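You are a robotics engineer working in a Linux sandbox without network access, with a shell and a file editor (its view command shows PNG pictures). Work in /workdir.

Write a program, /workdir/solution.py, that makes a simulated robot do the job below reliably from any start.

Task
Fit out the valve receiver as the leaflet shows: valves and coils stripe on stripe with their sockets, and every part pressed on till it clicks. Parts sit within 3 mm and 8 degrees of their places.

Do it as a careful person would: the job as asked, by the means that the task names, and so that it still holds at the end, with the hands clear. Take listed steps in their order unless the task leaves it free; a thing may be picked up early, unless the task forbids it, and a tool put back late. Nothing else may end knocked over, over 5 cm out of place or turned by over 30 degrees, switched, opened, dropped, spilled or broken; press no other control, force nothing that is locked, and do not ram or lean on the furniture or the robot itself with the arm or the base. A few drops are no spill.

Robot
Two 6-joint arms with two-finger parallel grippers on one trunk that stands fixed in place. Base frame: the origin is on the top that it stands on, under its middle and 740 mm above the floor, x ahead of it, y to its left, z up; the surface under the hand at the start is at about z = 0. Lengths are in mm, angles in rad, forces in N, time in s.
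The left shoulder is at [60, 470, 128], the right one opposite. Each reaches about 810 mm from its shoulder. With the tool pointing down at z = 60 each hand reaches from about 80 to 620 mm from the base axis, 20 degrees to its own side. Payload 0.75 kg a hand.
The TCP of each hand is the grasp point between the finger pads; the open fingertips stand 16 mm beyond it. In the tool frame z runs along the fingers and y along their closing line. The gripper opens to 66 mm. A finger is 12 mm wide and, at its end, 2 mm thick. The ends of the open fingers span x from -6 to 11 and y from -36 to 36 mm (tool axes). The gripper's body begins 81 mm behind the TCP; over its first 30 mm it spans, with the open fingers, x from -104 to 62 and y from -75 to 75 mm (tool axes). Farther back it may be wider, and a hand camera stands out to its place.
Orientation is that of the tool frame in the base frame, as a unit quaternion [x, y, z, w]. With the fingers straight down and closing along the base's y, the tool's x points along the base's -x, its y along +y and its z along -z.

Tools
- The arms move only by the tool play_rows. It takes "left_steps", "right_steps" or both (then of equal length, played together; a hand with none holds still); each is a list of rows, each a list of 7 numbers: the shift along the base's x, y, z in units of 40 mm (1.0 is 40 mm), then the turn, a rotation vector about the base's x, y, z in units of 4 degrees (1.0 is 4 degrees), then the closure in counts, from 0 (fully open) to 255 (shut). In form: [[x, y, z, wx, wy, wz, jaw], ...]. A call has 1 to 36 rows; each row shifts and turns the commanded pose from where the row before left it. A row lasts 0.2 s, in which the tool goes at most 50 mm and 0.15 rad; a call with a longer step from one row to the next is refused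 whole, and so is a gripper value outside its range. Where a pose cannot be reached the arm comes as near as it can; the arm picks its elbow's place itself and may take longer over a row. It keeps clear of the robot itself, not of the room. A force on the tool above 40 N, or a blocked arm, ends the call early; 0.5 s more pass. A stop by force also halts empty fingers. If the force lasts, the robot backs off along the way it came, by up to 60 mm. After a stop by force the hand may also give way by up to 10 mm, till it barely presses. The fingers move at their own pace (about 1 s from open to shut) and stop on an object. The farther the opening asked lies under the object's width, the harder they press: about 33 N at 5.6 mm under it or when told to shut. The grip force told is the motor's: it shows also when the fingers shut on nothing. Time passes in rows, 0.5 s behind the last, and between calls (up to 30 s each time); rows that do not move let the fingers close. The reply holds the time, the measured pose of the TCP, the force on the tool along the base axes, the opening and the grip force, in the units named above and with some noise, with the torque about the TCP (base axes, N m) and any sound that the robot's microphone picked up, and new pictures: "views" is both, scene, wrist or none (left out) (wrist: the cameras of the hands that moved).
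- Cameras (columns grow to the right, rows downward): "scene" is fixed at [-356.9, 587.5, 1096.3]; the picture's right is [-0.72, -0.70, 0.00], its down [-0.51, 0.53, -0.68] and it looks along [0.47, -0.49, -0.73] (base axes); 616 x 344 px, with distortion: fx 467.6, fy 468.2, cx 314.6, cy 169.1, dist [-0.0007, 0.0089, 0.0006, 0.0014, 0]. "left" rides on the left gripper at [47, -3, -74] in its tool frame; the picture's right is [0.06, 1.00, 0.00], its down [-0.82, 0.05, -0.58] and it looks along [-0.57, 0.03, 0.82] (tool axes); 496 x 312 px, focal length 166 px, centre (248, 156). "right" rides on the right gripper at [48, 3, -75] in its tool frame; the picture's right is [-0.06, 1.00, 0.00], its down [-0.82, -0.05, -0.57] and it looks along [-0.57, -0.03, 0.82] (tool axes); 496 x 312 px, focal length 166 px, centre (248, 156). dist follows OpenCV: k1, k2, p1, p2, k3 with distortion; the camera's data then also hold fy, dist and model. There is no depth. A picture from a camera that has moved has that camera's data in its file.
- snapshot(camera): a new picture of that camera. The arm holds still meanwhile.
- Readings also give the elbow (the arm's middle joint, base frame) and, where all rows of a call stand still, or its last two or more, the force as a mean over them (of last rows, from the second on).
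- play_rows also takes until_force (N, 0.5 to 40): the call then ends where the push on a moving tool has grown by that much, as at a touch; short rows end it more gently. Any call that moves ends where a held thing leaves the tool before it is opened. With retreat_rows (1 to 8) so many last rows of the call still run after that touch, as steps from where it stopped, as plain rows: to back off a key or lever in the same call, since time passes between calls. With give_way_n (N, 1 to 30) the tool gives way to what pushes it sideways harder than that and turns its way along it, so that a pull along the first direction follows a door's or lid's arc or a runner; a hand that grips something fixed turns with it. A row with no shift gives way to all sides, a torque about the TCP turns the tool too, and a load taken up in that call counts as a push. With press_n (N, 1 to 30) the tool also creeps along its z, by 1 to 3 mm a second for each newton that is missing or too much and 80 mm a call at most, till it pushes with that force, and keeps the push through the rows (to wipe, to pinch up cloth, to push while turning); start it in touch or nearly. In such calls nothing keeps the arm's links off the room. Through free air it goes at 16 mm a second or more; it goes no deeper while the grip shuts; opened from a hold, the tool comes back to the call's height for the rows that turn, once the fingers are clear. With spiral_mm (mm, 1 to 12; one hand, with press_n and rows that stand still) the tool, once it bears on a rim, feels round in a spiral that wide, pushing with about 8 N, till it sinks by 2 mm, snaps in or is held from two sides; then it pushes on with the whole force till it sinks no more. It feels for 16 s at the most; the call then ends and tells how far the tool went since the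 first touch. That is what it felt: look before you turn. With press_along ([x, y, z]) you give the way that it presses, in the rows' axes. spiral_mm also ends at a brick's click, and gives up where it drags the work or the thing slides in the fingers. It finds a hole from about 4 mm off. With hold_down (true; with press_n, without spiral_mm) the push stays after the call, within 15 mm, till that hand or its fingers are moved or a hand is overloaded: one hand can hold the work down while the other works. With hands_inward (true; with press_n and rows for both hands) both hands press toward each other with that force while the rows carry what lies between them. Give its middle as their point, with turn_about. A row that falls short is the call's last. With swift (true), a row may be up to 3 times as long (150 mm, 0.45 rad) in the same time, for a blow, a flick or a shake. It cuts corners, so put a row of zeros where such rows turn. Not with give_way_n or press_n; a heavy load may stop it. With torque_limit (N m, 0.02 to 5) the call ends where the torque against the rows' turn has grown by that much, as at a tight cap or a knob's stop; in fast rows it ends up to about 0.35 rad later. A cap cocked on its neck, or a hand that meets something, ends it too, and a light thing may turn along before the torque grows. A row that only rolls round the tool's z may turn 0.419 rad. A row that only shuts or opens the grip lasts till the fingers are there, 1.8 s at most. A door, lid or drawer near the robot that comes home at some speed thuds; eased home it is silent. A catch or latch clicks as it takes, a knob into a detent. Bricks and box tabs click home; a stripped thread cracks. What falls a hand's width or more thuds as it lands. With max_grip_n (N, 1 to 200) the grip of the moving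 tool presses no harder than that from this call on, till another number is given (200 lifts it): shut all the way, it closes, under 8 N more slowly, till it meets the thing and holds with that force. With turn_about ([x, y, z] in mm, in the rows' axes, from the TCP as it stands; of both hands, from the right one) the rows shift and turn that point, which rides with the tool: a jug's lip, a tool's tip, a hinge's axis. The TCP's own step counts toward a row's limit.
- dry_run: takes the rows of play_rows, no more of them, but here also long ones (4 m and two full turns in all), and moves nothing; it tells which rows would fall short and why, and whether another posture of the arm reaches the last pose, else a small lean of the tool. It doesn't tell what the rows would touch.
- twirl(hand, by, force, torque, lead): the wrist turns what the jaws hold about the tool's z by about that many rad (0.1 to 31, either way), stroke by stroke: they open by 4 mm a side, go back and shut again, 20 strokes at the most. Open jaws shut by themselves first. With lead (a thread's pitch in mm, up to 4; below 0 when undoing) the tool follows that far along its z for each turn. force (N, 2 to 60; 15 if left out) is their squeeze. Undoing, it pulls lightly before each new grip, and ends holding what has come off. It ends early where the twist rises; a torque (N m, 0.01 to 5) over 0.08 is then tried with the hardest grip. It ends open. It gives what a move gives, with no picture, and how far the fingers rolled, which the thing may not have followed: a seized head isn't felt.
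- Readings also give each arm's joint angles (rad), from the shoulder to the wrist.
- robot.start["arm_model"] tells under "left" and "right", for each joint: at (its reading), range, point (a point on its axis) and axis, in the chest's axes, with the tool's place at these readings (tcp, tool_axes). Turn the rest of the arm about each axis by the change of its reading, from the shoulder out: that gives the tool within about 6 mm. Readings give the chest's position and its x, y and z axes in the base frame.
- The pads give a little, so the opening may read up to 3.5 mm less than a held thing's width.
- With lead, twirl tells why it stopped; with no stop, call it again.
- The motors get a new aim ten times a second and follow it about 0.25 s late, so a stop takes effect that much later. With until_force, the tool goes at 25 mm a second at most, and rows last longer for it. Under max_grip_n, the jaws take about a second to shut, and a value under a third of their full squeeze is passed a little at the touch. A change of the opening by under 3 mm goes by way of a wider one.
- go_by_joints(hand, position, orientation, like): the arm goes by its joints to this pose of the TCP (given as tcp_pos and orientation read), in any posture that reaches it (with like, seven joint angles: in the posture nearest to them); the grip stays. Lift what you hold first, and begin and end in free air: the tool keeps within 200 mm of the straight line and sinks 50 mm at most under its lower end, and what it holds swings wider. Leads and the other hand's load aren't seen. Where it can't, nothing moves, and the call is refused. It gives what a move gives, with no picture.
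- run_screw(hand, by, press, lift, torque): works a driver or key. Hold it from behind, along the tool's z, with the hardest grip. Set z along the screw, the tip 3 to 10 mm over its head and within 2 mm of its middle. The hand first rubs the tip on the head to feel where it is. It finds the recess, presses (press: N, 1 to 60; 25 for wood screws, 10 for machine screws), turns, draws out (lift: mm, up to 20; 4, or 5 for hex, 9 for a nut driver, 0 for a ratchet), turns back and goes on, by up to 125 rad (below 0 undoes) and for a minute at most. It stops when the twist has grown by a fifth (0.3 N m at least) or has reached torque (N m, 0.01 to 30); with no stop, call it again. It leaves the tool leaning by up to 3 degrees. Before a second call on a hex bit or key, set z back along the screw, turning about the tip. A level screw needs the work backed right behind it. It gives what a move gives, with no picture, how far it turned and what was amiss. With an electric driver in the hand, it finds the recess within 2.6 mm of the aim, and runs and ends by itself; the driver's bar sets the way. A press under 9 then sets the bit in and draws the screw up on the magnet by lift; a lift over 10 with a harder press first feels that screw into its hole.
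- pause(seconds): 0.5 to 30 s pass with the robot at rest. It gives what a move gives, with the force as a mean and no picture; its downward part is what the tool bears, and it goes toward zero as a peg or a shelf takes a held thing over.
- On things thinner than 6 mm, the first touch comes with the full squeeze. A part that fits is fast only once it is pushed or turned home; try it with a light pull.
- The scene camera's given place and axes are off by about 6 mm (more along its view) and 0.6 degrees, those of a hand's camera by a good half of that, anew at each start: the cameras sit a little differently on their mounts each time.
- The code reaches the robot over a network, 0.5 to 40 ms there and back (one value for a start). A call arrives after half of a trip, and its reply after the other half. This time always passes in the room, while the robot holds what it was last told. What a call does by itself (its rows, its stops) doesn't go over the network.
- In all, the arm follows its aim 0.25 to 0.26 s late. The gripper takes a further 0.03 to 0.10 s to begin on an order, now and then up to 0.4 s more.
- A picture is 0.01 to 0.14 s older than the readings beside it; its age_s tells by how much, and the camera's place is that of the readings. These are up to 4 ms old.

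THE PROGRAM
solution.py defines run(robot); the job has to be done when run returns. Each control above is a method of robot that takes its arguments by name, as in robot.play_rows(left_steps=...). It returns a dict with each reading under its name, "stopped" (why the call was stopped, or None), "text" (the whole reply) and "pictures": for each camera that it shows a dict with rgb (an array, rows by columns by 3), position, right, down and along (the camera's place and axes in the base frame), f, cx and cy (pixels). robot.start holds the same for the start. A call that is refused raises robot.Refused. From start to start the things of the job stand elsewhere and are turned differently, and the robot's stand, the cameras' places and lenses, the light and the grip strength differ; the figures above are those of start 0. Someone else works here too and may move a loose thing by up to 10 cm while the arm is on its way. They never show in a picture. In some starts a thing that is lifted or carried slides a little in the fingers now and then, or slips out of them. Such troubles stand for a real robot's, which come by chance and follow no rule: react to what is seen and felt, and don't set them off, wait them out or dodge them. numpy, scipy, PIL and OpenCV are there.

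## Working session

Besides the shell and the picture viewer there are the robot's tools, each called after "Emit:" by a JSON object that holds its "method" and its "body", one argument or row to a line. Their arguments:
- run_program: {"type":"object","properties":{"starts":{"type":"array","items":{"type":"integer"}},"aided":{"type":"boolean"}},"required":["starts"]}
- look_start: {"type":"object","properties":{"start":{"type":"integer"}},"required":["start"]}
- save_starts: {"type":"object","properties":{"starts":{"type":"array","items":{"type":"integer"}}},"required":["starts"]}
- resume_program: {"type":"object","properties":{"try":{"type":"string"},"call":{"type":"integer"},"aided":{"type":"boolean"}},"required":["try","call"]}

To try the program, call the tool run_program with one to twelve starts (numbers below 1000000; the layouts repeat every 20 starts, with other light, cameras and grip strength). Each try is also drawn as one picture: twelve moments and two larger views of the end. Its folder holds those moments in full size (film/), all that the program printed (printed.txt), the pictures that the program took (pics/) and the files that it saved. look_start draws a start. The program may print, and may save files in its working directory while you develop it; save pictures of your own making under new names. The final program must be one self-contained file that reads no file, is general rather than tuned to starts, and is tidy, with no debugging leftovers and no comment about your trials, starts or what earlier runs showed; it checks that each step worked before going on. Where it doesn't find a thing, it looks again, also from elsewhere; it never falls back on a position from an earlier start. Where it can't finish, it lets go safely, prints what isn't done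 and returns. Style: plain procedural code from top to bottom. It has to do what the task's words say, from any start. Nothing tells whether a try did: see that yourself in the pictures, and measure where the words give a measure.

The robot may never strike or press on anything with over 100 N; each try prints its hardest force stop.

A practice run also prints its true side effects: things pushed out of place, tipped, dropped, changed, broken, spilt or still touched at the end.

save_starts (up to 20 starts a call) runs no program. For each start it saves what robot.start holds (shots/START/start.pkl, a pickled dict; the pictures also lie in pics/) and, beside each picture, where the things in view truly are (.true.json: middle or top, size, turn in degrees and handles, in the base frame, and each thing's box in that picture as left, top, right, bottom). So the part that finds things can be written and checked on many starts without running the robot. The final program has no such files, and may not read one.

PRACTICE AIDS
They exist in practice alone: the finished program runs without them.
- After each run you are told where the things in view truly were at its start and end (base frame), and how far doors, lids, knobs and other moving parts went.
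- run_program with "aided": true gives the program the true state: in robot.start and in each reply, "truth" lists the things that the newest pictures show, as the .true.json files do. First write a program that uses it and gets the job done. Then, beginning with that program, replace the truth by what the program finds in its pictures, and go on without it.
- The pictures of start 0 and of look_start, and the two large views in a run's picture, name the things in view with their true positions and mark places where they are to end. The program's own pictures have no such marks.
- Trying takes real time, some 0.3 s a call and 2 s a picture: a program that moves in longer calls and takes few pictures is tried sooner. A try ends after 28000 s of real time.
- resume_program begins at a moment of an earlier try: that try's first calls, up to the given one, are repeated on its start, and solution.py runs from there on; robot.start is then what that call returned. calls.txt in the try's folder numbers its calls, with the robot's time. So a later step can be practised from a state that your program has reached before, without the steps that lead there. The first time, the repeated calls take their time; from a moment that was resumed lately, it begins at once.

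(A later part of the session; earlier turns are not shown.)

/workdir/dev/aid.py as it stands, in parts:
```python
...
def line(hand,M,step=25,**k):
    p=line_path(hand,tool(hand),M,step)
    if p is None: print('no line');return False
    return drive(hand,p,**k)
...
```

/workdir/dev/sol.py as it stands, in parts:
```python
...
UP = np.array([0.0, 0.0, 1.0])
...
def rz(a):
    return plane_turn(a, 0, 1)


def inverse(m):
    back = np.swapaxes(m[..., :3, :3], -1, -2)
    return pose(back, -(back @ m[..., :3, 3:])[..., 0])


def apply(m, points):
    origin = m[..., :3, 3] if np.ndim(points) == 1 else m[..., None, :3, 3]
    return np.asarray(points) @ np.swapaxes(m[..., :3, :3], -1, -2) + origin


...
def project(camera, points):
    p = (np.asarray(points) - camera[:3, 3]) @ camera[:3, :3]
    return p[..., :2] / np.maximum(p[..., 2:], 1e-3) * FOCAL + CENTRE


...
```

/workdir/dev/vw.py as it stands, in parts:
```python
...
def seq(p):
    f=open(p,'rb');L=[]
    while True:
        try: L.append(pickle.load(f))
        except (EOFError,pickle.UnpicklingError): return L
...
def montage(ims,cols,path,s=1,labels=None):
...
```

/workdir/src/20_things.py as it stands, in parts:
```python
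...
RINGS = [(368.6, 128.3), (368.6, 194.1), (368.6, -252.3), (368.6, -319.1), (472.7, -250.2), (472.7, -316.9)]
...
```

```bash
cd /workdir/runs; cat 014_start19/notes.txt | grep -v -E ' (swoop|sink|carried|pick open|found|wiggle|slide|shut) ' | cut -c1-110 | sed 's/\.00//g' | grep -v 'true held' | head -190
```

```text
31 45 survey [0.43 0.44 0.42 0.40 0.43 0.38 0.41 0.42 0.40 0.35 0.28 0.41 0.29 0.30]
31 45 early
31 45 choice fluted knob 23.11 right (515,-2,31 h63 l21 r-1) 7.22
33 53 seen 0.48 [1.0 -0.2 -1.2] [2.9 -0.3 0.1] stripe 0 0
41 62 grip 0.57 28.20 [7.7 -0.0 24.3] [-0.38 -0 -0.93] stripe 0
41 62 target 11.75 False [130.0 -160.0 0.0] [0 0 1]
47 72 down [3.1 3.3 -0.9] [1.3 -0.4 -0.4]
49 74 STEP 0 small valve
49 74 choice small valve 4.04 left (199,103,35 h22 l31 r2) 19.03
52 86 seen 0.33 [0.0 0.3 1.1] [-1.5 -2.5 -0.1] stripe 1.42 2.89
59 94 grip 0.19 28.70 [15.3 0.2 31.5] [-0.53 -0.01 -0.85] stripe 2.47
59 94 target 2.75 True [432.6 53.4 61.0] [0 0 1]
63 101 hover 0.31 0.20 [15.3 0.2 31.5] [-0.53 -0.01 -0.85] 2.04
68 109 !! play_rows None snap
70 111 pressed [snap] 0.15 [0.5 -0.2 6.6] [-0.01 0 1]
72 115 STEP 1 small valve
72 115 choice small valve 13.07 left (321,248,20 h-88 l-19 r0) 62.40
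74 121 seen 0.18 [0.0 0.0 0.0] [0.0 0.0 0.0] stripe 0.06 304
74 121 LOST small valve [320.3 320.1 17.0]
83 141 choice small valve 25.38 left (321,267,21 h93 l3 r0) 23.63
85 146 seen 0.24 [0.5 0.9 1.0] [-0.9 -0.0 0.4] stripe 0.83 -118.38
93 156 grip 0.24 29.30 [26.9 0.3 4.7] [-1 -0 0.06] stripe 0.52
93 156 target 24.35 False [311.0 160.0 24.0] [-1 0 0]
98 169 down [-0.7 -1.4 0.4] [-0.1 0.2 -0.5]
100 171 choice small valve 13.73 left (234,158,27 h180 l-47 r0) 60.77
102 176 seen 0.26 [0.1 0.2 2.5] [0.0 0.2 -0.6] stripe 0.68 -117.71
102 176 choice small valve 9.22 left (248,160,30 h179 l-47 r14) 47.77
104 179 seen 0.28 [-1.2 -0.6 -4.3] [0.0 3.6 -1.9] stripe 0.85 -116.50
112 188 grip 0.26 26 [39.1 -0.3 50.9] [-0.65 0 -0.76] stripe 1.18
112 188 target 8.20 True [432.6 -76.2 61.0] [0 0 1]
116 196 hover 0.29 0.21 [41.6 -0.5 50.3] [-0.70 0.01 -0.72] 1.40
128 214 pressed [] 0.21 [3.1 -3.7 15.1] [-0.06 0.03 1]
131 217 hover 0.31 0.21 [39.9 0.3 51.8] [-0.68 -0.01 -0.73] 1.68
140 230 pressed [] 0.26 [-1.0 1.0 10.4] [-0.04 0.05 1]
143 233 hover 0.31 0.26 [37.7 0.8 53.3] [-0.63 -0.02 -0.78] 1.43
156 253 pressed [] 0.23 [-3.2 4.6 2.8] [-0.02 0.01 1]
157 255 target 12.81 False [240.0 -110.0 9.0] [0 0 1]
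162 262 down [2.7 -0.6 2.6] [-0.3 -0.8 -0.5]
164 265 choice small valve 2.81 right (243,-110,45 h0 l11 r0) 20.07
167 274 seen 0.33 [-3.2 -1.4 3.4] [-0.0 -0.5 0.0] stripe 1.40 -114.49
175 282 grip 0.21 29.60 [5.9 0.3 35.3] [-0.16 -0 -0.99] stripe 2.24
175 282 target 2.89 True [432.6 -76.2 61.0] [0 0 1]
179 288 hover 0.29 0.16 [5.7 0.9 35.4] [-0.16 -0 -0.99] 2.83
183 293 !! play_rows None snap
185 296 pressed [snap] 0.22 [-1.3 2.3 1.3] [-0.01 -0.02 1]
187 298 STEP 2 screening can
187 298 choice screening can 1.52 left (246,49,76 h-44 l31 r0) 50.03
190 308 seen 0.44 [-0.6 -0.4 -0.5] [-0.0 0.4 0.0] stripe 0 0
198 318 grip 0.56 41 [32.7 -0.2 57.5] [-0.54 -0 -0.84] stripe 0
198 318 target 1.69 True [432.6 53.4 59.0] [0 0 1]
202 322 hover 0.37 0.53 [32.7 -0.1 57.6] [-0.54 -0 -0.84] 0
210 334 !! play_rows None snap
212 336 pressed [snap] 0.47 [-0.5 0.9 0.9] [0.02 -0.01 1]
214 338 STEP 3 screening can
214 338 choice screening can 8.37 left (570,202,24 h-177 l-39 r-14) 49.86
216 347 seen 0.37 [0.7 -0.0 -0.3] [-0.0 0.8 0.1] stripe 0 0
223 354 grip 0.50 40.60 [47.3 -0.1 41.1] [-0.80 -0 -0.60] stripe 0
223 354 target 4.29 True [432.6 -76.2 59.0] [0 0 1]
227 363 hover 0.62 0.54 [47.2 0.1 41.6] [-0.80 -0.01 -0.60] 0
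233 371 !! play_rows stopped in row 4 (left hand): the force on the tool passed its limit at 46 N (the reading
235 373 pressed [] 0.25 [10.9 12.3 36.6] [0.42 -0.08 0.90]
238 378 hover 0 0.20 [53.3 -0.0 15.5] [-0.99 -0 -0.12] 0
247 391 !! play_rows stopped in row 5 (left hand): the force on the tool passed its limit at 44 N (the reading
249 394 pressed [] 0.26 [11.7 -13.4 43.5] [-0.07 0.05 1]
252 398 hover 0 0.25 [53.5 -1.7 6.8] [-1 0.01 0.03] 0
262 411 pressed [] 0.28 [5.7 -7.0 43.6] [-0.04 0.05 1]
263 413 target 15.42 False [150.0 226.5 21.0] [0 -1 0]
267 422 down [-0.8 0.9 -0.1] [-0.4 -0.1 0.2]
269 425 choice screening can 2.25 left (149,163,24 h-90 l-47 r0) 49.77
271 430 seen 0.17 [0.0 0.0 0.0] [0.0 0.0 0.0] stripe 0 0
271 430 LOST screening can [149.2 227.4 21.0]
280 447 choice screening can 5.74 left (147,126,26 h-90 l-27 r0) 50.40
282 451 seen 0.48 [-1.4 0.9 2.0] [0.9 -0.0 -0.0] stripe 0 0
290 460 grip 0.60 38.50 [51.9 -0.4 32.6] [-0.88 -0 -0.47] stripe 0
290 460 target 5.47 True [432.6 -76.2 59.0] [0 0 1]
294 467 hover 0 0.51 [51.8 -0.4 32.6] [-0.88 -0 -0.47] 0
304 482 !! play_rows None pop
305 483 !! play_rows stopped in row 5 (left hand): the force on the tool passed its limit at 40 N (the reading
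307 486 pressed [pop] 0.41 [5.2 2.2 -17.6] [0.30 0 0.95]
309 489 STEP 4 red coil
309 489 choice red coil 9.53 right (176,-83,80 h40 l21 r-1) 63.22
312 500 seen 0.42 [-1.1 0.9 0.1] [1.4 0.5 0.0] stripe 0.26 -5.17
320 509 grip 0.33 30.20 [29.2 -0.2 70.9] [-0.33 0.02 -0.94] stripe 0.99
320 509 target 9.64 True [432.6 -11.4 61.0] [0 0 1]
324 514 hover 0.33 0.31 [30.1 -0.9 71.5] [-0.36 0.02 -0.93] 1.28
329 520 !! play_rows None snap
331 523 pressed [snap] 0.31 [0.6 -0.1 0.9] [-0.03 -0.03 1]
333 526 STEP 5 green coil
333 526 choice green coil 18.88 right (436,-283,31 h179 l-17 r-14) 63.40
335 533 seen 0.18 [0.0 0.0 0.0] [0.0 0.0 0.0] stripe 0.01 19
335 533 LOST green coil [508.8 -282.6 24.5]
345 558 choice green coil 18.77 right (437,-283,30 h179 l-17 r-14) 63.40
347 565 seen 0.20 [0.0 0.0 0.0] [0.0 0.0 0.0] stripe 0 345
347 565 LOST green coil [509.2 -282.5 24.2]
356 583 choice green coil 19.35 right (437,-284,31 h179 l-15 r-14) 63.40
358 590 seen 0.19 [0.0 0.0 0.0] [0.0 0.0 0.0] stripe 0 359
358 590 LOST green coil [508.9 -282.3 23.0]
367 608 choice green coil 17.96 right (436,-283,32 h179 l-15 r-14) 63.40
369 615 seen 0.25 [0.7 0.2 -1.1] [0.0 -1.5 0.9] stripe 0 355
376 621 grip 0.28 31.30 [67.2 2.5 29.1] [-0.96 -0.02 -0.29] stripe 0.01
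376 621 target 12.80 False [420.0 -380.0 0.0] [0 0 1]
381 635 down [-1.9 -2.4 -0.3] [-0.5 -0.0 -0.1]
383 637 choice green coil 1.75 right (419,-382,36 h149 l22 r0) 20.22
386 648 seen 0.29 [0.5 -2.3 0.8] [0.2 0.3 0.0] stripe 0.49 -0.10
395 659 grip 0.33 29 [11.8 0.7 34.6] [-0.37 -0 -0.93] stripe 1.63
395 659 target 2.24 True [374.1 21.0 61.0] [0 0 1]
400 670 hover 0.42 0.28 [11.5 0.7 36.5] [-0.38 -0 -0.92] 2.60
406 679 !! play_rows None snap
408 681 pressed [snap] 0.21 [0.6 0.5 1.8] [-0.03 -0.01 1]
410 684 STEP 6 tall valve
410 684 choice tall valve 31.64 right (514,-127,40 h157 l22 r-14) 62.40
412 690 seen 0.20 [0.3 -5.3 3.3] [-0.7 3.9 5.1] stripe 0 0
412 690 choice tall valve 52.79 right (514,-129,38 h161 l26 r-29) 62.40
414 694 seen 0.12 [0.0 0.0 0.0] [0.0 0.0 0.0] stripe 0 0
414 694 LOST tall valve [450.2 -134.0 28.8]
423 713 STEP 7 black metal valve
423 713 choice black metal valve 1.95 right (544,-375,36 h-68 l12 r1) 20.07
425 718 seen 0.43 [-0.4 -0.8 -2.6] [0.7 2.0 0.0] stripe 1.79 0.80
433 727 grip 0.53 29 [7.9 0.6 30.2] [-0.20 0 -0.98] stripe 3
433 727 target 5.88 True [365.8 -120.7 61.0] [0 0 1]
437 733 hover 0.41 0.41 [6.4 0.8 31.6] [-0.14 -0 -0.99] 2.20
448 748 pressed [] 0.24 [-7.1 0.4 -5.9] [0.07 -0.01 1]
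450 752 STEP 8 yellow crystal
450 752 choice yellow crystal 5.09 right (211,-178,27 h-136 l-10 r0) 23.67
453 761 seen 0.20 [-0.7 -0.2 0.2] [0.4 -0.9 0.9] stripe 0 0
463 772 grip 0.36 19.70 [21.5 0.9 21.5] [-0.98 -0.03 -0.19] stripe 0
463 772 target 6.23 True [311.2 -80.3 62.3] [0 0 1]
468 784 hover 0.31 0.15 [21.3 2.4 23.8] [-0.94 -0.06 -0.32] 0
478 799 pressed [] 0.12 [3.0 1.7 11.3] [-0.03 -0.02 1]
481 802 hover 0.33 0.12 [21.3 2.4 23.8] [-0.94 -0.06 -0.32] 0
490 814 pressed [] 0.20 [4.9 4.4 12.2] [0.01 -0.04 1]
493 817 hover 0.30 0.24 [15.4 2.4 19.8] [-0.97 -0.06 -0.22] 0
507 838 pressed [] 0.24 [-1.3 5.0 12.3] [-0.13 -0.05 0.99]
508 840 target 17.52 False [160.5 -80.0 5.0] [1 -0 0]
513 849 down [-1.6 4.2 0.3] [0.4 -0.6 -1.0]
515 852 choice yellow crystal 4.76 right (188,-75,17 h0 l-7 r0) 23.67
517 853 seen 0.29 [-2.6 0.2 0.8] [-0.2 2.3 -1.1] stripe 0 0
525 862 grip 0.36 19.60 [26.0 0.4 21.1] [-0.99 0 -0.14] stripe 0
525 862 target 5.91 True [311.2 -80.3 62.3] [0 0 1]
529 869 hover 0.29 0.18 [26.0 0.4 21.1] [-0.99 0 -0.14] 0
542 888 pressed [] 0.22 [-8.5 2.1 -22.4] [-0.04 -0.01 1]
544 891 STEP 9 blue crystal
544 891 choice blue crystal 13.42 right (201,-341,22 h129 l-45 r0) 16.80
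546 898 seen 0.24 [-4.2 -1.5 -0.3] [1.0 -1.3 -3.3] stripe 0 0
554 906 grip 0.46 20.30 [14.0 0.7 27.4] [-0.88 0.02 -0.48] stripe 0
554 906 target 8.52 True [311.2 -23.6 62.3] [0 0 1]
558 914 hover 0.31 0.49 [15.5 0.8 25.2] [-0.92 0.02 -0.40] 0
567 926 pressed [] 0.40 [1.5 -1.0 1.0] [0.02 0 1]
569 928 STEP 10 fluted knob
569 928 choice fluted knob 0.67 left (133,-155,23 h-90 l22 r0) 7.22
572 938 seen 0.60 [-1.0 1.5 1.3] [-2.5 0.0 0.0] stripe 0 0
581 949 grip 0.50 28.40 [6.9 -0.1 22.3] [-0.37 -0 -0.93] stripe 0
581 949 target 0.88 True [315.3 49.3 64.0] [0 0 1]
585 954 hover 0.33 0.56 [7.1 -0.2 21.8] [-0.37 -0 -0.93] 0
590 960 !! play_rows None snap
592 963 pressed [snap] 0.58 [0.7 -1.1 0.8] [-0.01 0.01 1]
594 965 STEP 11 fluted knob
594 965 choice fluted knob 1.09 right (143,84,24 h125 l19 r0) 7.22
597 973 seen 0.60 [-1.3 -4.6 -0.9] [3.8 3.5 -0.0] stripe 0 0
606 983 grip 0.57 27.90 [5.9 0.7 22.2] [-0.37 0 -0.93] stripe 0
606 983 target 2.40 True [315.3 -165.3 64.0] [0 0 1]
610 989 hover 0.42 0.56 [6.4 0.7 21.6] [-0.37 0.01 -0.93] 0
615 996 !! play_rows None snap
617 998 pressed [snap] 0.50 [1.1 0.6 1.5] [-0.02 -0.01 1]
620 1003 END
```

View /workdir/runs/014_start2/film.png

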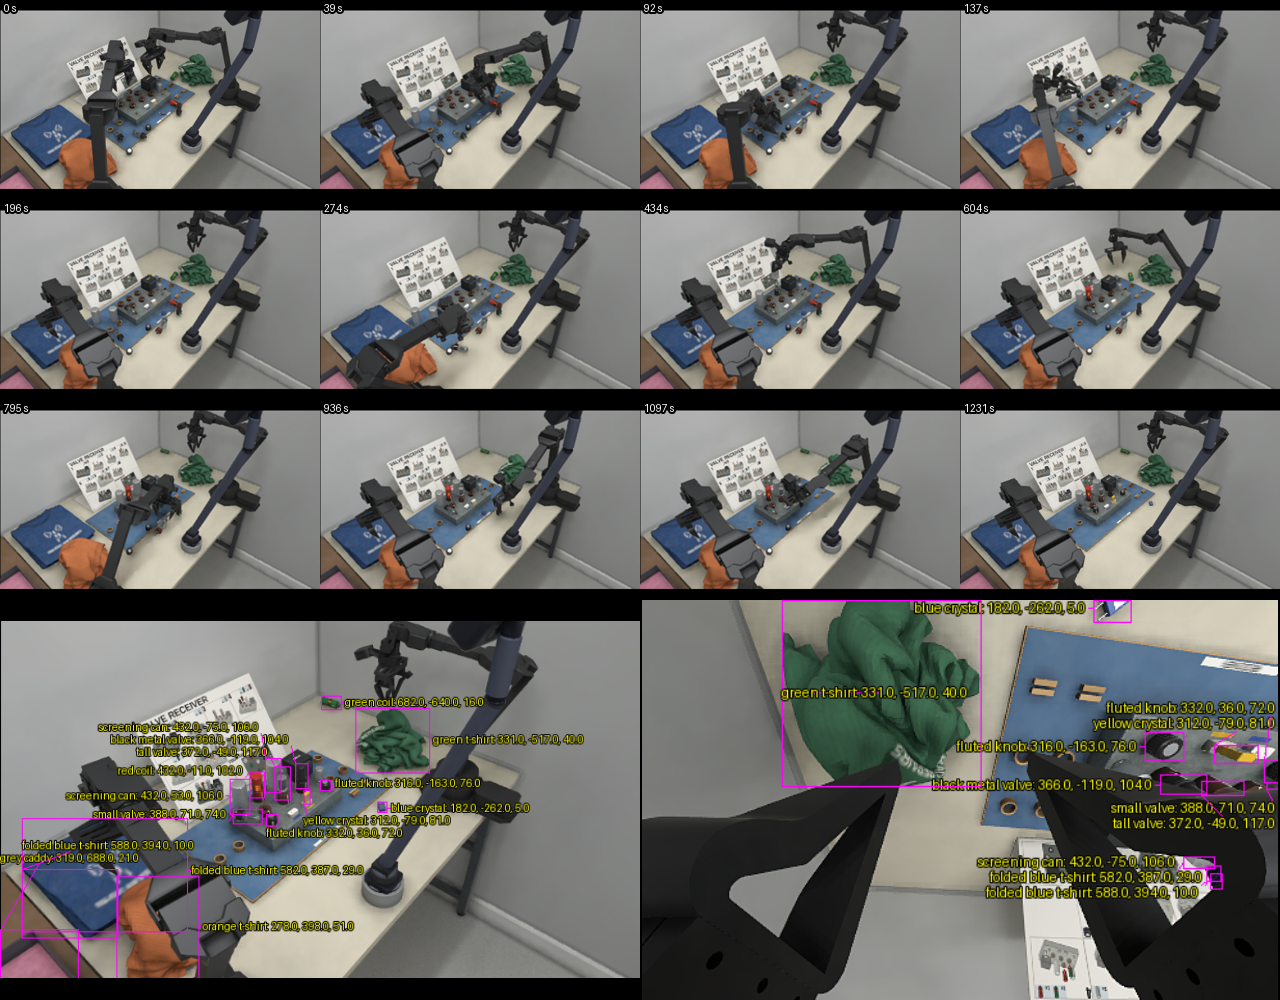

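```bash
cd /workdir/runs; grep -v -E ' (carried|found|wiggle|slide) ' 014_start0/notes.txt | cut -c1-100 | sed 's/\.00//g' | grep -v 'true held' | sed -n '2,50p'; echo ...; grep -E ' (STEP|shut|LOST|pressed|!!)' 014_start0/notes.txt | cut -c1-70 | sed 's/\.00//g' | awk '{$2="";printf "%s; ", $0}' | cut -c1-3500; echo; echo; grep -v -E ' (carried|found|wiggle|slide|swoop|sink) ' 014_start9/notes.txt | cut -c1-100 | sed 's/\.00//g' | grep -v 'true held' | tail -42
```

```text
32 56 STEP 0 small valve
32 56 choice small valve 11.89 left (510,161,33 h-164 l-24 r0) 60.86
34 68 seen 0.10 [0.0 0.0 0.0] [0.0 0.0 0.0] stripe 0 356
34 68 LOST small valve [579.2 180.6 12.2]
44 90 choice small valve 11.84 left (511,162,32 h-163 l-24 r0) 60.86
46 97 seen 0.10 [0.0 0.0 0.0] [0.0 0.0 0.0] stripe 0.21 352
46 97 LOST small valve [579.2 182.5 10.7]
56 120 choice small valve 11.87 left (511,161,32 h-162 l-25 r0) 60.86
58 128 seen 0.10 [0.0 0.0 0.0] [0.0 0.0 0.0] stripe 0.13 354
58 128 LOST small valve [579.4 182.8 11.1]
67 144 choice small valve 11.86 left (511,162,32 h-164 l-24 r0) 60.86
69 152 seen 0.09 [0.0 0.0 0.0] [0.0 0.0 0.0] stripe 0.06 354
69 152 LOST small valve [579.6 181.5 10.1]
79 174 choice small valve 11.87 left (511,161,32 h-163 l-24 r0) 60.86
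81 182 seen 0.10 [0.0 0.0 0.0] [0.0 0.0 0.0] stripe 0.11 344
81 182 LOST small valve [579.5 181.8 10.6]
91 205 choice small valve 11.92 left (511,161,31 h-162 l-26 r0) 60.86
93 212 seen 0.13 [0.0 0.0 0.0] [0.0 0.0 0.0] stripe 0.20 357
93 212 LOST small valve [579.1 183.0 12.1]
102 229 choice small valve 11.89 left (511,161,31 h-162 l-25 r0) 60.86
104 237 seen 0.11 [0.0 0.0 0.0] [0.0 0.0 0.0] stripe 0.04 356
104 237 LOST small valve [579.5 183.1 10.8]
113 254 choice small valve 11.87 left (511,161,32 h-163 l-23 r0) 60.86
115 262 seen 0.12 [0.0 0.0 0.0] [0.0 0.0 0.0] stripe 0.03 355
115 262 LOST small valve [579.2 181.8 9.6]
125 284 choice small valve 11.92 left (511,161,32 h-161 l-24 r0) 60.86
127 291 seen 0.12 [0.0 0.0 0.0] [0.0 0.0 0.0] stripe 0.23 358
127 291 LOST small valve [579.0 183.6 11.3]
137 311 choice small valve 11.87 left (512,160,33 h-161 l-23 r0) 60.86
139 319 seen 0.11 [0.0 0.0 0.0] [0.0 0.0 0.0] stripe 0.13 3
139 319 LOST small valve [578.5 183.5 10.2]
149 339 choice small valve 11.91 left (511,160,32 h-162 l-24 r0) 60.86
151 346 seen 0.08 [0.0 0.0 0.0] [0.0 0.0 0.0] stripe 0.14 359
151 346 LOST small valve [578.5 182.6 10.8]
161 366 choice small valve 11.90 left (511,161,31 h-162 l-25 r0) 60.86
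163 374 seen 0.10 [0.0 0.0 0.0] [0.0 0.0 0.0] stripe 0.25 1
163 374 LOST small valve [579.4 183.0 11.6]
172 391 choice small valve 11.87 left (511,161,32 h-163 l-23 r0) 60.86
174 399 seen 0.12 [0.0 0.0 0.0] [0.0 0.0 0.0] stripe 0.03 355
174 399 LOST small valve [579.3 182.4 9.9]
183 416 choice small valve 11.88 left (511,162,32 h-164 l-24 r0) 60.86
185 424 seen 0.11 [0.0 0.0 0.0] [0.0 0.0 0.0] stripe 0.02 355
185 424 LOST small valve [579.8 180.8 10.1]
195 446 STEP 1 small valve
195 446 choice small valve 12.13 left (511,160,31 h-161 l-25 r0) 60.86
197 455 seen 0.11 [0.0 0.0 0.0] [0.0 0.0 0.0] stripe 0.20 350
197 455 LOST small valve [579.2 183.2 11.3]
206 472 choice small valve 12.22 left (511,162,31 h-163 l-24 r0) 60.86
208 480 seen 0.10 [0.0 0.0 0.0] [0.0 0.0 0.0] stripe 0.06 354
...
32  STEP 0 small valve; 34  LOST small valve [579.2 180.6 12.2]; 46  LOST small valve [579.2 182.5 10.7]; 58  LOST small valve [579.4 182.8 11.1]; 69  LOST small valve [579.6 181.5 10.1]; 81  LOST small valve [579.5 181.8 10.6]; 93  LOST small valve [579.1 183.0 12.1]; 104  LOST small valve [579.5 183.1 10.8]; 115  LOST small valve [579.2 181.8 9.6]; 127  LOST small valve [579.0 183.6 11.3]; 139  LOST small valve [578.5 183.5 10.2]; 151  LOST small valve [578.5 182.6 10.8]; 163  LOST small valve [579.4 183.0 11.6]; 174  LOST small valve [579.3 182.4 9.9]; 185  LOST small valve [579.8 180.8 10.1]; 195  STEP 1 small valve; 197  LOST small valve [579.2 183.2 11.3]; 208  LOST small valve [579.6 182.1 9.8]; 220  LOST small valve [579.4 182.4 11.1]; 231  LOST small valve [579.1 182.0 10.6]; 242  LOST small valve [579.9 181.0 9.3]; 254  LOST small valve [578.3 183.1 11.6]; 266  LOST small valve [578.6 183.6 9.8]; 278  LOST small valve [578.8 183.3 10.6]; 290  LOST small valve [579.6 183.5 11.5];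 301  LOST small valve [579.3 180.9 10.3]; 313  LOST small valve [579.1 183.7 11.1]; 324  LOST small valve [579.9 182.5 10.5]; 336  LOST small valve [579.2 183.0 11.7]; 347  LOST small valve [579.0 183.3 10.2]; 356  STEP 2 screening can; 364  shut 39.40 expected 42; 376  !! play_rows None snap; 378  pressed [snap] 0.49 [-0.6 0.3 0.6] [0.01 -0 1]; 380  STEP 3 screening can; 387  shut 38.30 expected 42; 404  pressed [] 0.49 [2.5 0.1 18.1] [0.03 -0 1]; 419  pressed [] 0.50 [0.5 -1.3 18.2] [0.04 -0 1]; 432  pressed [] 0.52 [-2.8 -0.3 18.6] [0.05 -0.01 1]; 449  shut 40.30 expected 42; 466  pressed [] 0.36 [-1.1 -0.2 16.7] [-0.05 -0.11 0.99]; 481  pressed [] 0.27 [4.6 6.7 12.2] [-0.01 -0.03 1]; 495  pressed [] 0.40 [3.1 5.5 17.6] [0 0.03 1]; 510  shut 40.50 expected 42; 528  pressed [] 0.40 [-2.1 -1.0 17.7] [0 -0.01 1]; 542  pressed [] 0.45 [2.6 2.2 18.2] [-0.02 -0.02 1]; 557  pressed [] 0.35 [4.5 4.8 18.2] [0 -0 1]; 572  shut 40.40 expected 42; 590  pressed [] 0.36 [-4.0 -0.9 19.4] [-0.01 -0.02 1]; 603  pressed [] 0.48 [-1.6 2.6 17.9] [-0.01 -0 1]; 616  pressed [] 0.42 [-1.2 1.8 17.6] [0.01 0.02 1]; 632  shut 40.60 expected 42; 650  pressed [] 0.44 [-1.3 -0.1 17.8] [0 -0.01 1]; 666  pressed [] 0.35 [6.7 3.8 16.9] [0.01 0.01 1]; 681  pressed [] 0.41 [3.7 5.8 17.0] [-0.02 -0.02 1]; 696  shut 37.70 expected 42; 712  pressed [] 0.37 [0.1 2.8 19.7] [0 0 1]; 725  pressed [] 0.45 [3.5 1.0 18.1] [-0.01 0 1]; 741  pressed [] 0.47 [-0.6 2.8 17.9] [0.01 0.01 1]; 759  shut 40.60 expected 42; 777  pressed [] 0.42 [0.3 -3.1 16.9] [0.02 0.02 1]; 792  pressed [] 0.48 [3.2 0.4 18.4] [-0.01 -0.01 1]; 805  pressed [] 0.47 [2.3 3.4 18.1] [0.01 0 1]; 822  shut 37.90 expected 42; 838  pressed [] 0.47 [1.7 1.7 18.5] [0 0.01 1]; 855  pressed [] 0.19 [1.8 3.8 1.1] [-0.03 -0.05 1]; 857  STEP 4 red coil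; 867  shut 28.70 expected 30; 882  LOST red coil [258.7 170.6 9.0]; 902  shut 28.40 expected 30; 917  LOST red coil [263.7 168.5 9.0]; 936  shut 29 expected 30; 951  LOST red coil [264.9 167.5 9.0]; 968  shut 28.90 expected 30; 989  shut 29.10 expected 30; 1001  !! play_rows None snap; 1003  pressed [snap] 0.42 [-3.2 1.0 -1.1] [0.02 -0 1]; 1005  STEP 5 green coil; 1010  LOST green coil [480.8 -115.4 23.5]; 1029  shut 28.10 expected 30; 1050  shut 28.90 expected 30; 1065  pressed [] 0.27 [2.7 -0.9 13.7] [-0.03 0.01 1]; 1075  !! play_rows None snap; 1077  pressed [snap] 0.29 [2.3 0.7 1.3] [-0.05 0 1]; 1079  STEP 6 tall valve; 1082  LOST tall valve [367.2 -351.8 35.6]; 1094  LOST tall val


225 402 seen 0.31 [-0.5 -0.8 0.6] [0.0 0.1 -0.0] stripe 0.33 -102.31
225 402 choice small valve 11.99 right (118,-164,22 h179 l-39 r0) 60.86
227 404 seen 0.34 [0.3 0.1 0.2] [0.0 -0.3 -0.4] stripe 0.39 127.80
227 404 choice small valve 11.77 right (119,-163,21 h179 l-39 r0) 60.86
229 406 seen 0.33 [0.2 0.0 -0.4] [-0.0 -0.0 0.1] stripe 0.50 127.25
231 407 pick open 60 share 0.25 pose [193.1 -163.9 19.7] [-1 0 -0.03]
234 412 shut 25.60 expected 28
236 413 grip 0.26 25.60 [55.8 -0.9 47.7] [-0.79 0.01 -0.61] stripe 0.20
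236 413 target 11.44 False [150.0 -60.0 0.0] [0 0 1]
236 413 target 11.84 False [180.0 110.0 0.0] [0 0 1]
236 413 target 11.95 False [180.0 -160.0 0.0] [0 0 1]
241 424 down [-1.8 5.3 4.4] [0.8 1.4 -1.8]
243 428 choice small valve 1.62 right (177,-153,36 h-45 l22 r0) 20.22
246 438 seen 0.07 [0.0 0.0 0.0] [0.0 0.0 0.0] stripe 0.20 13
246 438 LOST small valve [178.2 -154.7 0.0]
255 460 choice small valve 15.58 right (109,-172,21 h148 l-38 r-14) 18.86
255 460 choice small valve 18.44 right (108,-173,20 h148 l-38 r-29) 18.86
258 472 seen 0.33 [-3.4 -1.9 0.6] [-0.4 -0.4 -4.2] stripe 1.29 119.33
258 472 choice small valve 21.59 right (100,-162,22 h156 l-19 r0) 35.40
260 477 seen 0.35 [2.5 0.7 1.4] [-0.6 -0.5 -0.1] stripe 1.68 118.24
262 478 pick open 66 share 0.28 pose [132.5 -193.9 17.7] [-0.64 0.77 -0.01]
265 483 shut 26.30 expected 28
267 484 grip 0.29 26.30 [41.2 -0.1 18.0] [-0.95 0 -0.32] stripe 1.49
267 484 target 12.49 False [180.0 -160.0 0.0] [0 0 1]
267 484 target 13.83 True [432.6 -76.2 61.0] [0 0 1]
267 484 target 14.10 False [130.0 -220.0 0.0] [0 0 1]
267 484 target 18.28 False [260.0 150.0 9.0] [0 0 1]
Traceback (most recent call last):
  File "<string>", line 34, in run
  File "solution.py", line 1558, in run
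    if not fit_step(step):
           ~~~~~~~~^^^^^^
  File "solution.py", line 1544, in fit_step
    move_part(part, plan, ground, True)
    ~~~~~~~~~^^^^^^^^^^^^^^^^^^^^^^^^^^
  File "solution.py", line 1481, in move_part
    carry_on(hand, plan, ground, may_fit)
    ~~~~~~~~^^^^^^^^^^^^^^^^^^^^^^^^^^^^^
  File "solution.py", line 1464, in carry_on
    raise RuntimeError("no place for the " + hand.held.kind.name)
RuntimeError: no place for the small valve
267 484 END
```

```bash
cd /workdir
cat > dev/data.py <<'E'
import sys,glob,pickle,numpy as np,cv2
sys.path.insert(0,'/workdir/dev')
from vw import *
np.set_printoptions(precision=1,suppress=True,linewidth=200)
def load(run):
    L=[]
    for p in sorted(glob.glob(f'/workdir/runs/{run}/views*.pkl')): L+=seq(p)
    for v in L: v['run']=run
    return L
def pic(v):
    if v['rgb'].ndim!=3: v=dict(v,rgb=cv2.imdecode(v['rgb'],1))
    return v
E
cat > /tmp/a.py <<'E'
import sys;sys.path.insert(0,'/workdir/dev')
from data import *
L=load('014_start2')+load('014_start19')+load('014_start9')
ims=[];lab=[]
for name in ('small valve','tall valve'):
    H=[v for v in L if v['held'] and v['held'][0]==name]
    print(name,len(H))
    for v in H[::max(1,len(H)//6)][:6]:
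        v=pic(v);ims.append(v['rgb'][20:260,150:350]);lab.append('%s %d'%(v['run'][9:],v['n']))
montage(ims,4,'/workdir/v/a.png',2,lab)
E
python3 /tmp/a.py
```

```text
small valve 61
tall valve 10
```

View /workdir/v/a.png

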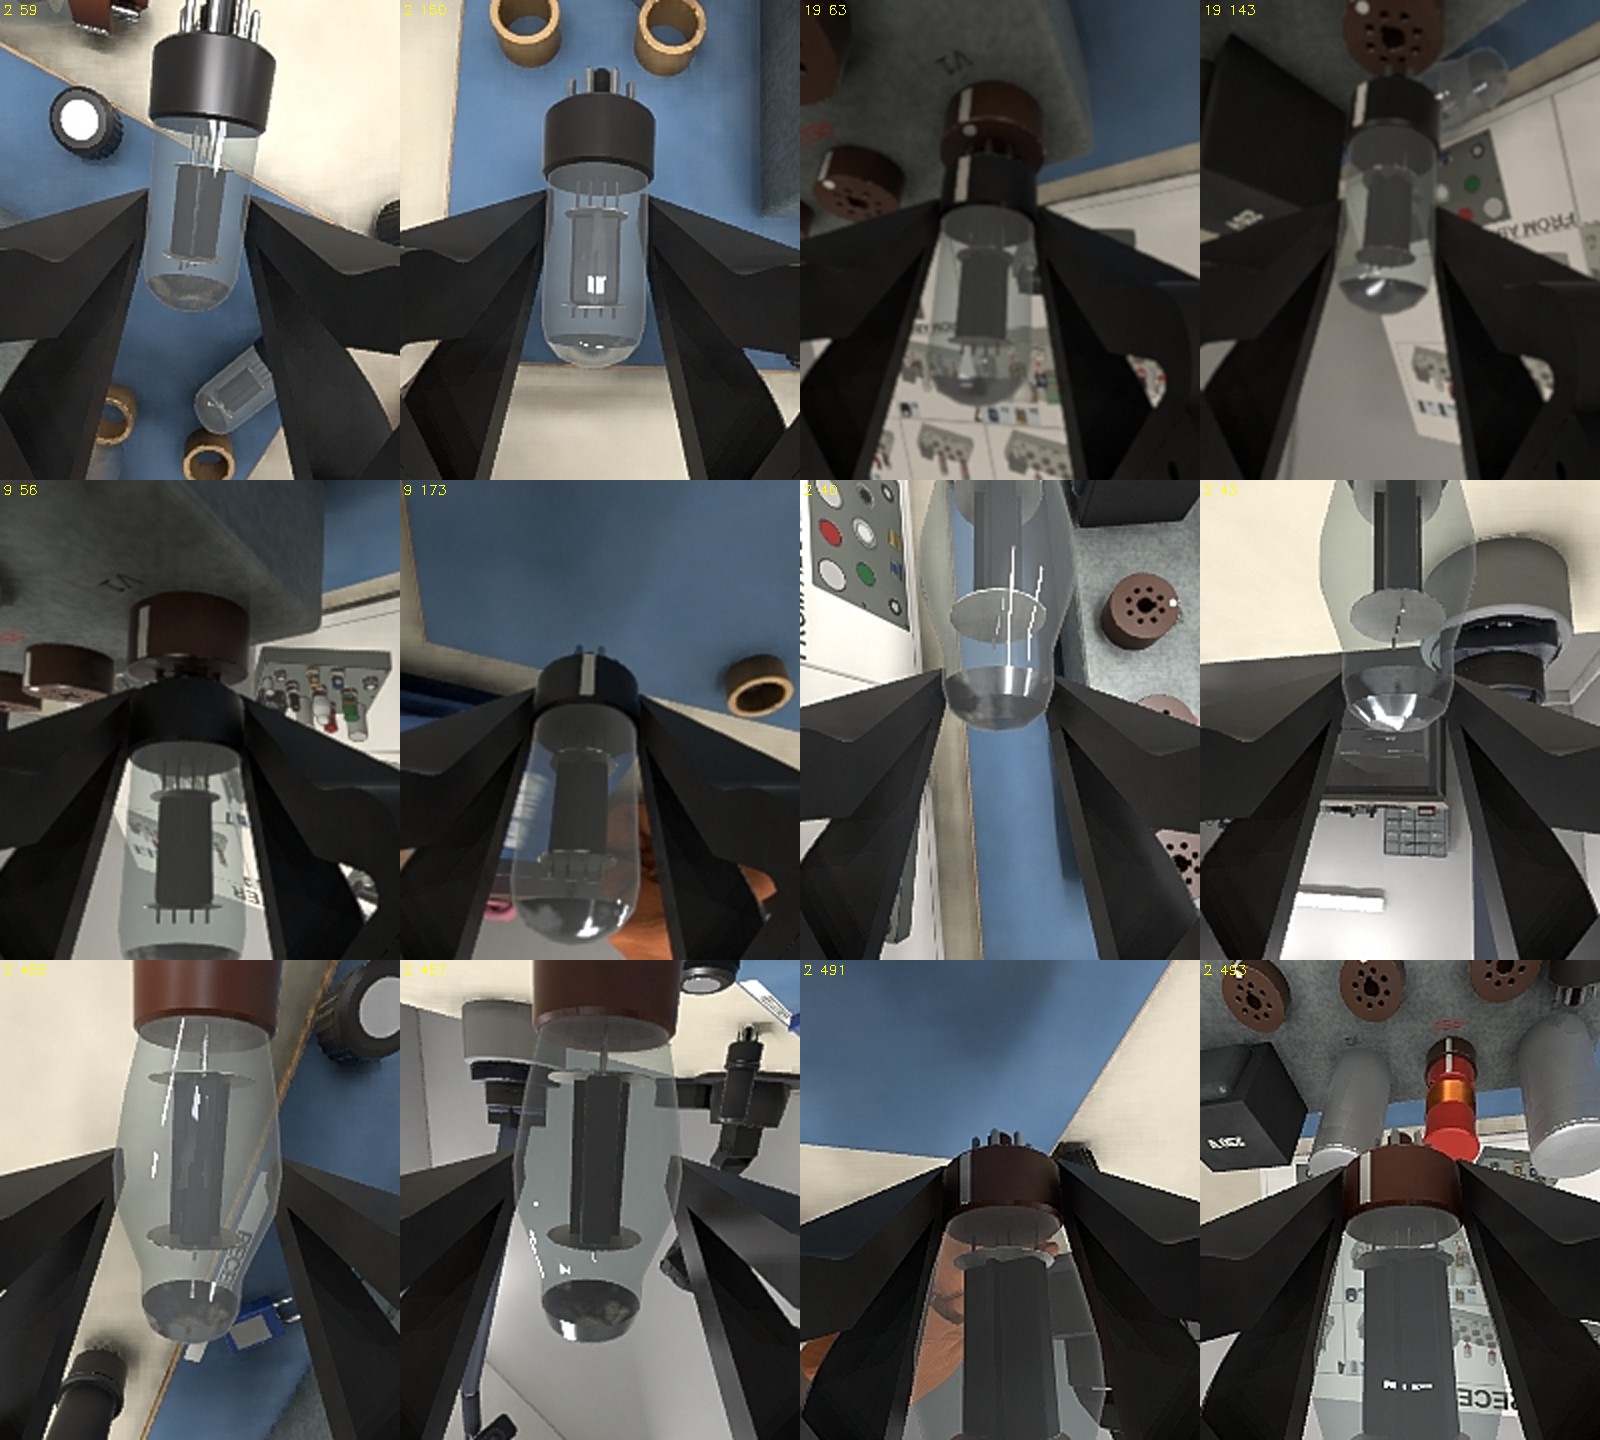

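```bash
cd /workdir; cat > /tmp/a.py <<'E'
import sys;sys.path.insert(0,'/workdir/dev')
from data import *
L=load('014_start2')+load('014_start0')+load('014_start19')
ims=[];lab=[]
for name,k in (('red coil',2),('green coil',2),('black metal valve',2),('yellow crystal',3),('blue crystal',3),('screening can',6),('fluted knob',3)):
    H=[v for v in L if v['held'] and v['held'][0]==name]
    print(name,len(H))
    for v in H[1::max(1,len(H)//k)][:k]:
        v=pic(v);ims.append(v['rgb'][(20 if 'crystal' not in name else 0):,150:350][:220]);lab.append('%s %d'%(v['run'][9:],v['n']))
montage(ims,7,'/workdir/v/a.png',1.3,lab)
E
python3 /tmp/a.py
```

```text
red coil 26
green coil 19
black metal valve 12
yellow crystal 21
blue crystal 13
screening can 100
fluted knob 29
```

View /workdir/v/a.png

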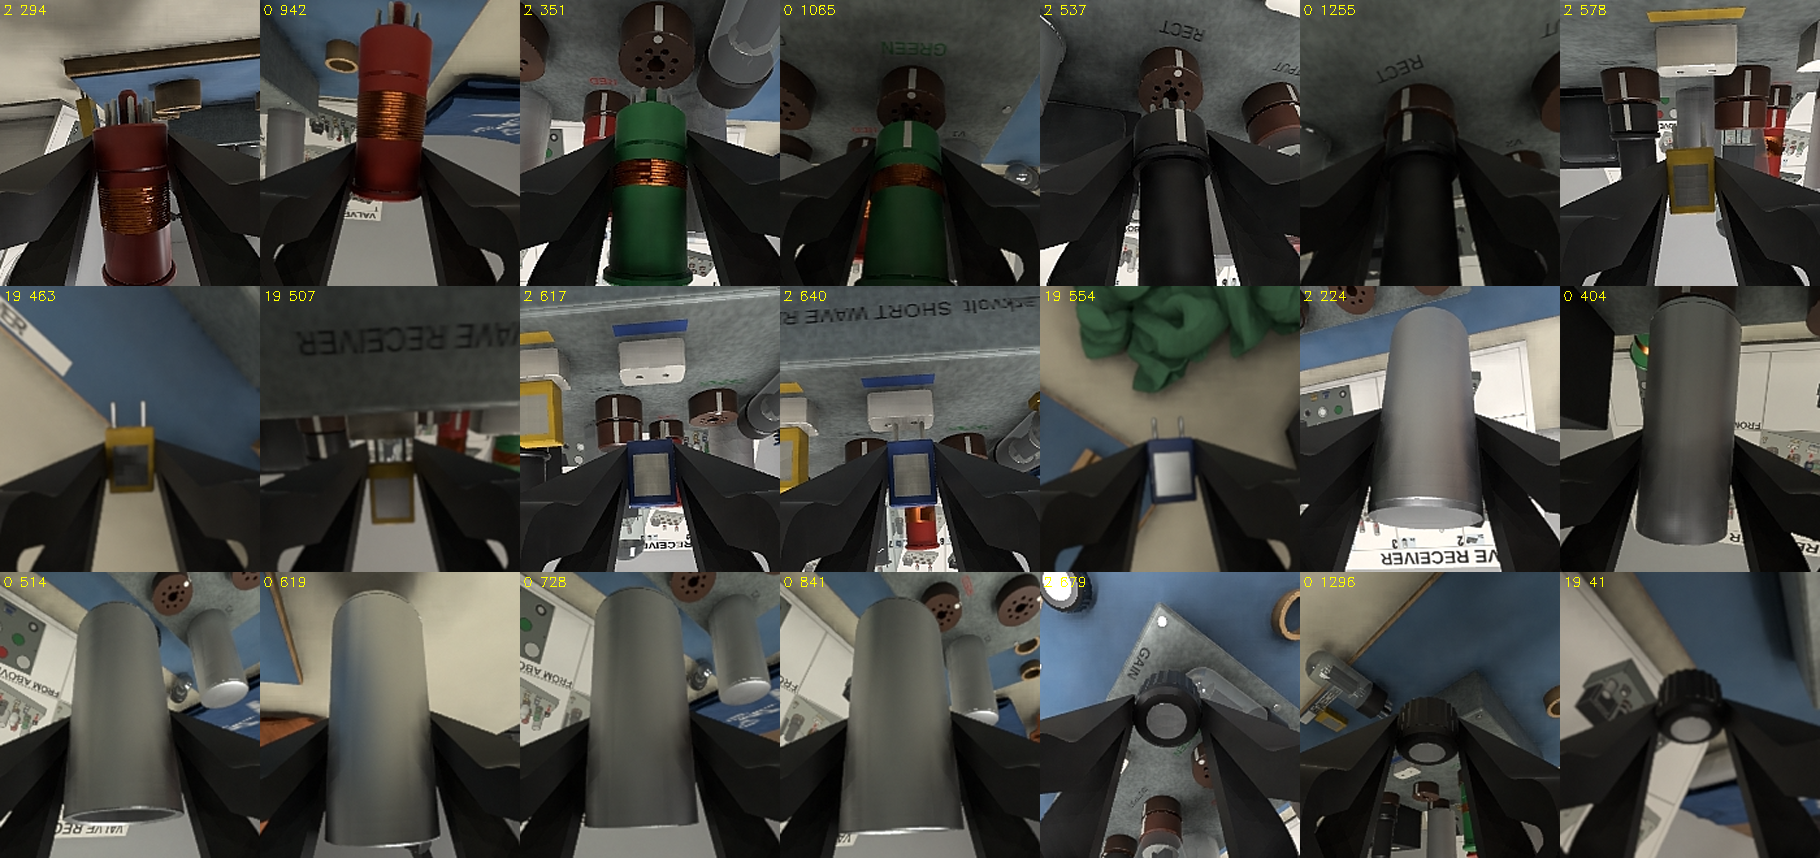

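```bash
cd /workdir; cat > /tmp/a.py <<'E'
import sys;sys.path.insert(0,'/workdir/dev')
from data import *
from sol import *
R={k:load('014_start%d'%k) for k in (2,9)}
def prof(v,M,S=6,W=26,L=(-4,88)):
    o=apply(inverse(M),v['camera'][:3,3]);a=np.arctan2(o[1],o[0]);x=rz(a)[:,1]
    r=np.arange(-W,W,1/S);z=np.arange(L[1],L[0],-1/S)
    P=apply(M,r[None,:,None]*x+z[:,None,None]*UP)
    im=cv2.remap(v['rgb'],project(v['camera'],P).astype(np.float32),None,cv2.INTER_CUBIC);im=(255*(im/255.)**.7).astype(np.uint8)
    for zz in range(0,L[1],10):
        y=int((L[1]-zz)*S);cv2.line(im,(0,y),(20,y),(255,255,0),1);cv2.line(im,(im.shape[1]-20,y),(im.shape[1],y),(255,255,0),1);cv2.putText(im,str(zz),(2,y-2),0,.4,(255,255,0))
        for rr in range(-20,21,5): cv2.circle(im,(int((rr+W)*S),y),1,(255,0,0),-1)
    return im
ims=[];lab=[]
for k,n,L in ((2,150,88),(2,133,88),(9,56,88),(2,455,118),(2,457,118),(2,491,118)):
    v=pic([v for v in R[k] if v['n']==n][0]);M=v['camera']@inverse(v['mount'])@v['held'][1]
    ims.append(prof(v,M,L=(-4,L),W=24));lab.append('   %d %d'%(k,n))
montage(ims,6,'/workdir/v/a.png',1,lab)
print({t['name']:t['size'] for v in R[2][:14] for t in v['truth']})
E
python3 /tmp/a.py
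```

```text
Traceback (most recent call last):
  File "/tmp/a.py", line 19, in <module>
    print({t['name']:t['size'] for v in R[2][:14] for t in v['truth']})
                     ~^^^^^^^^
KeyError: 'size'
```

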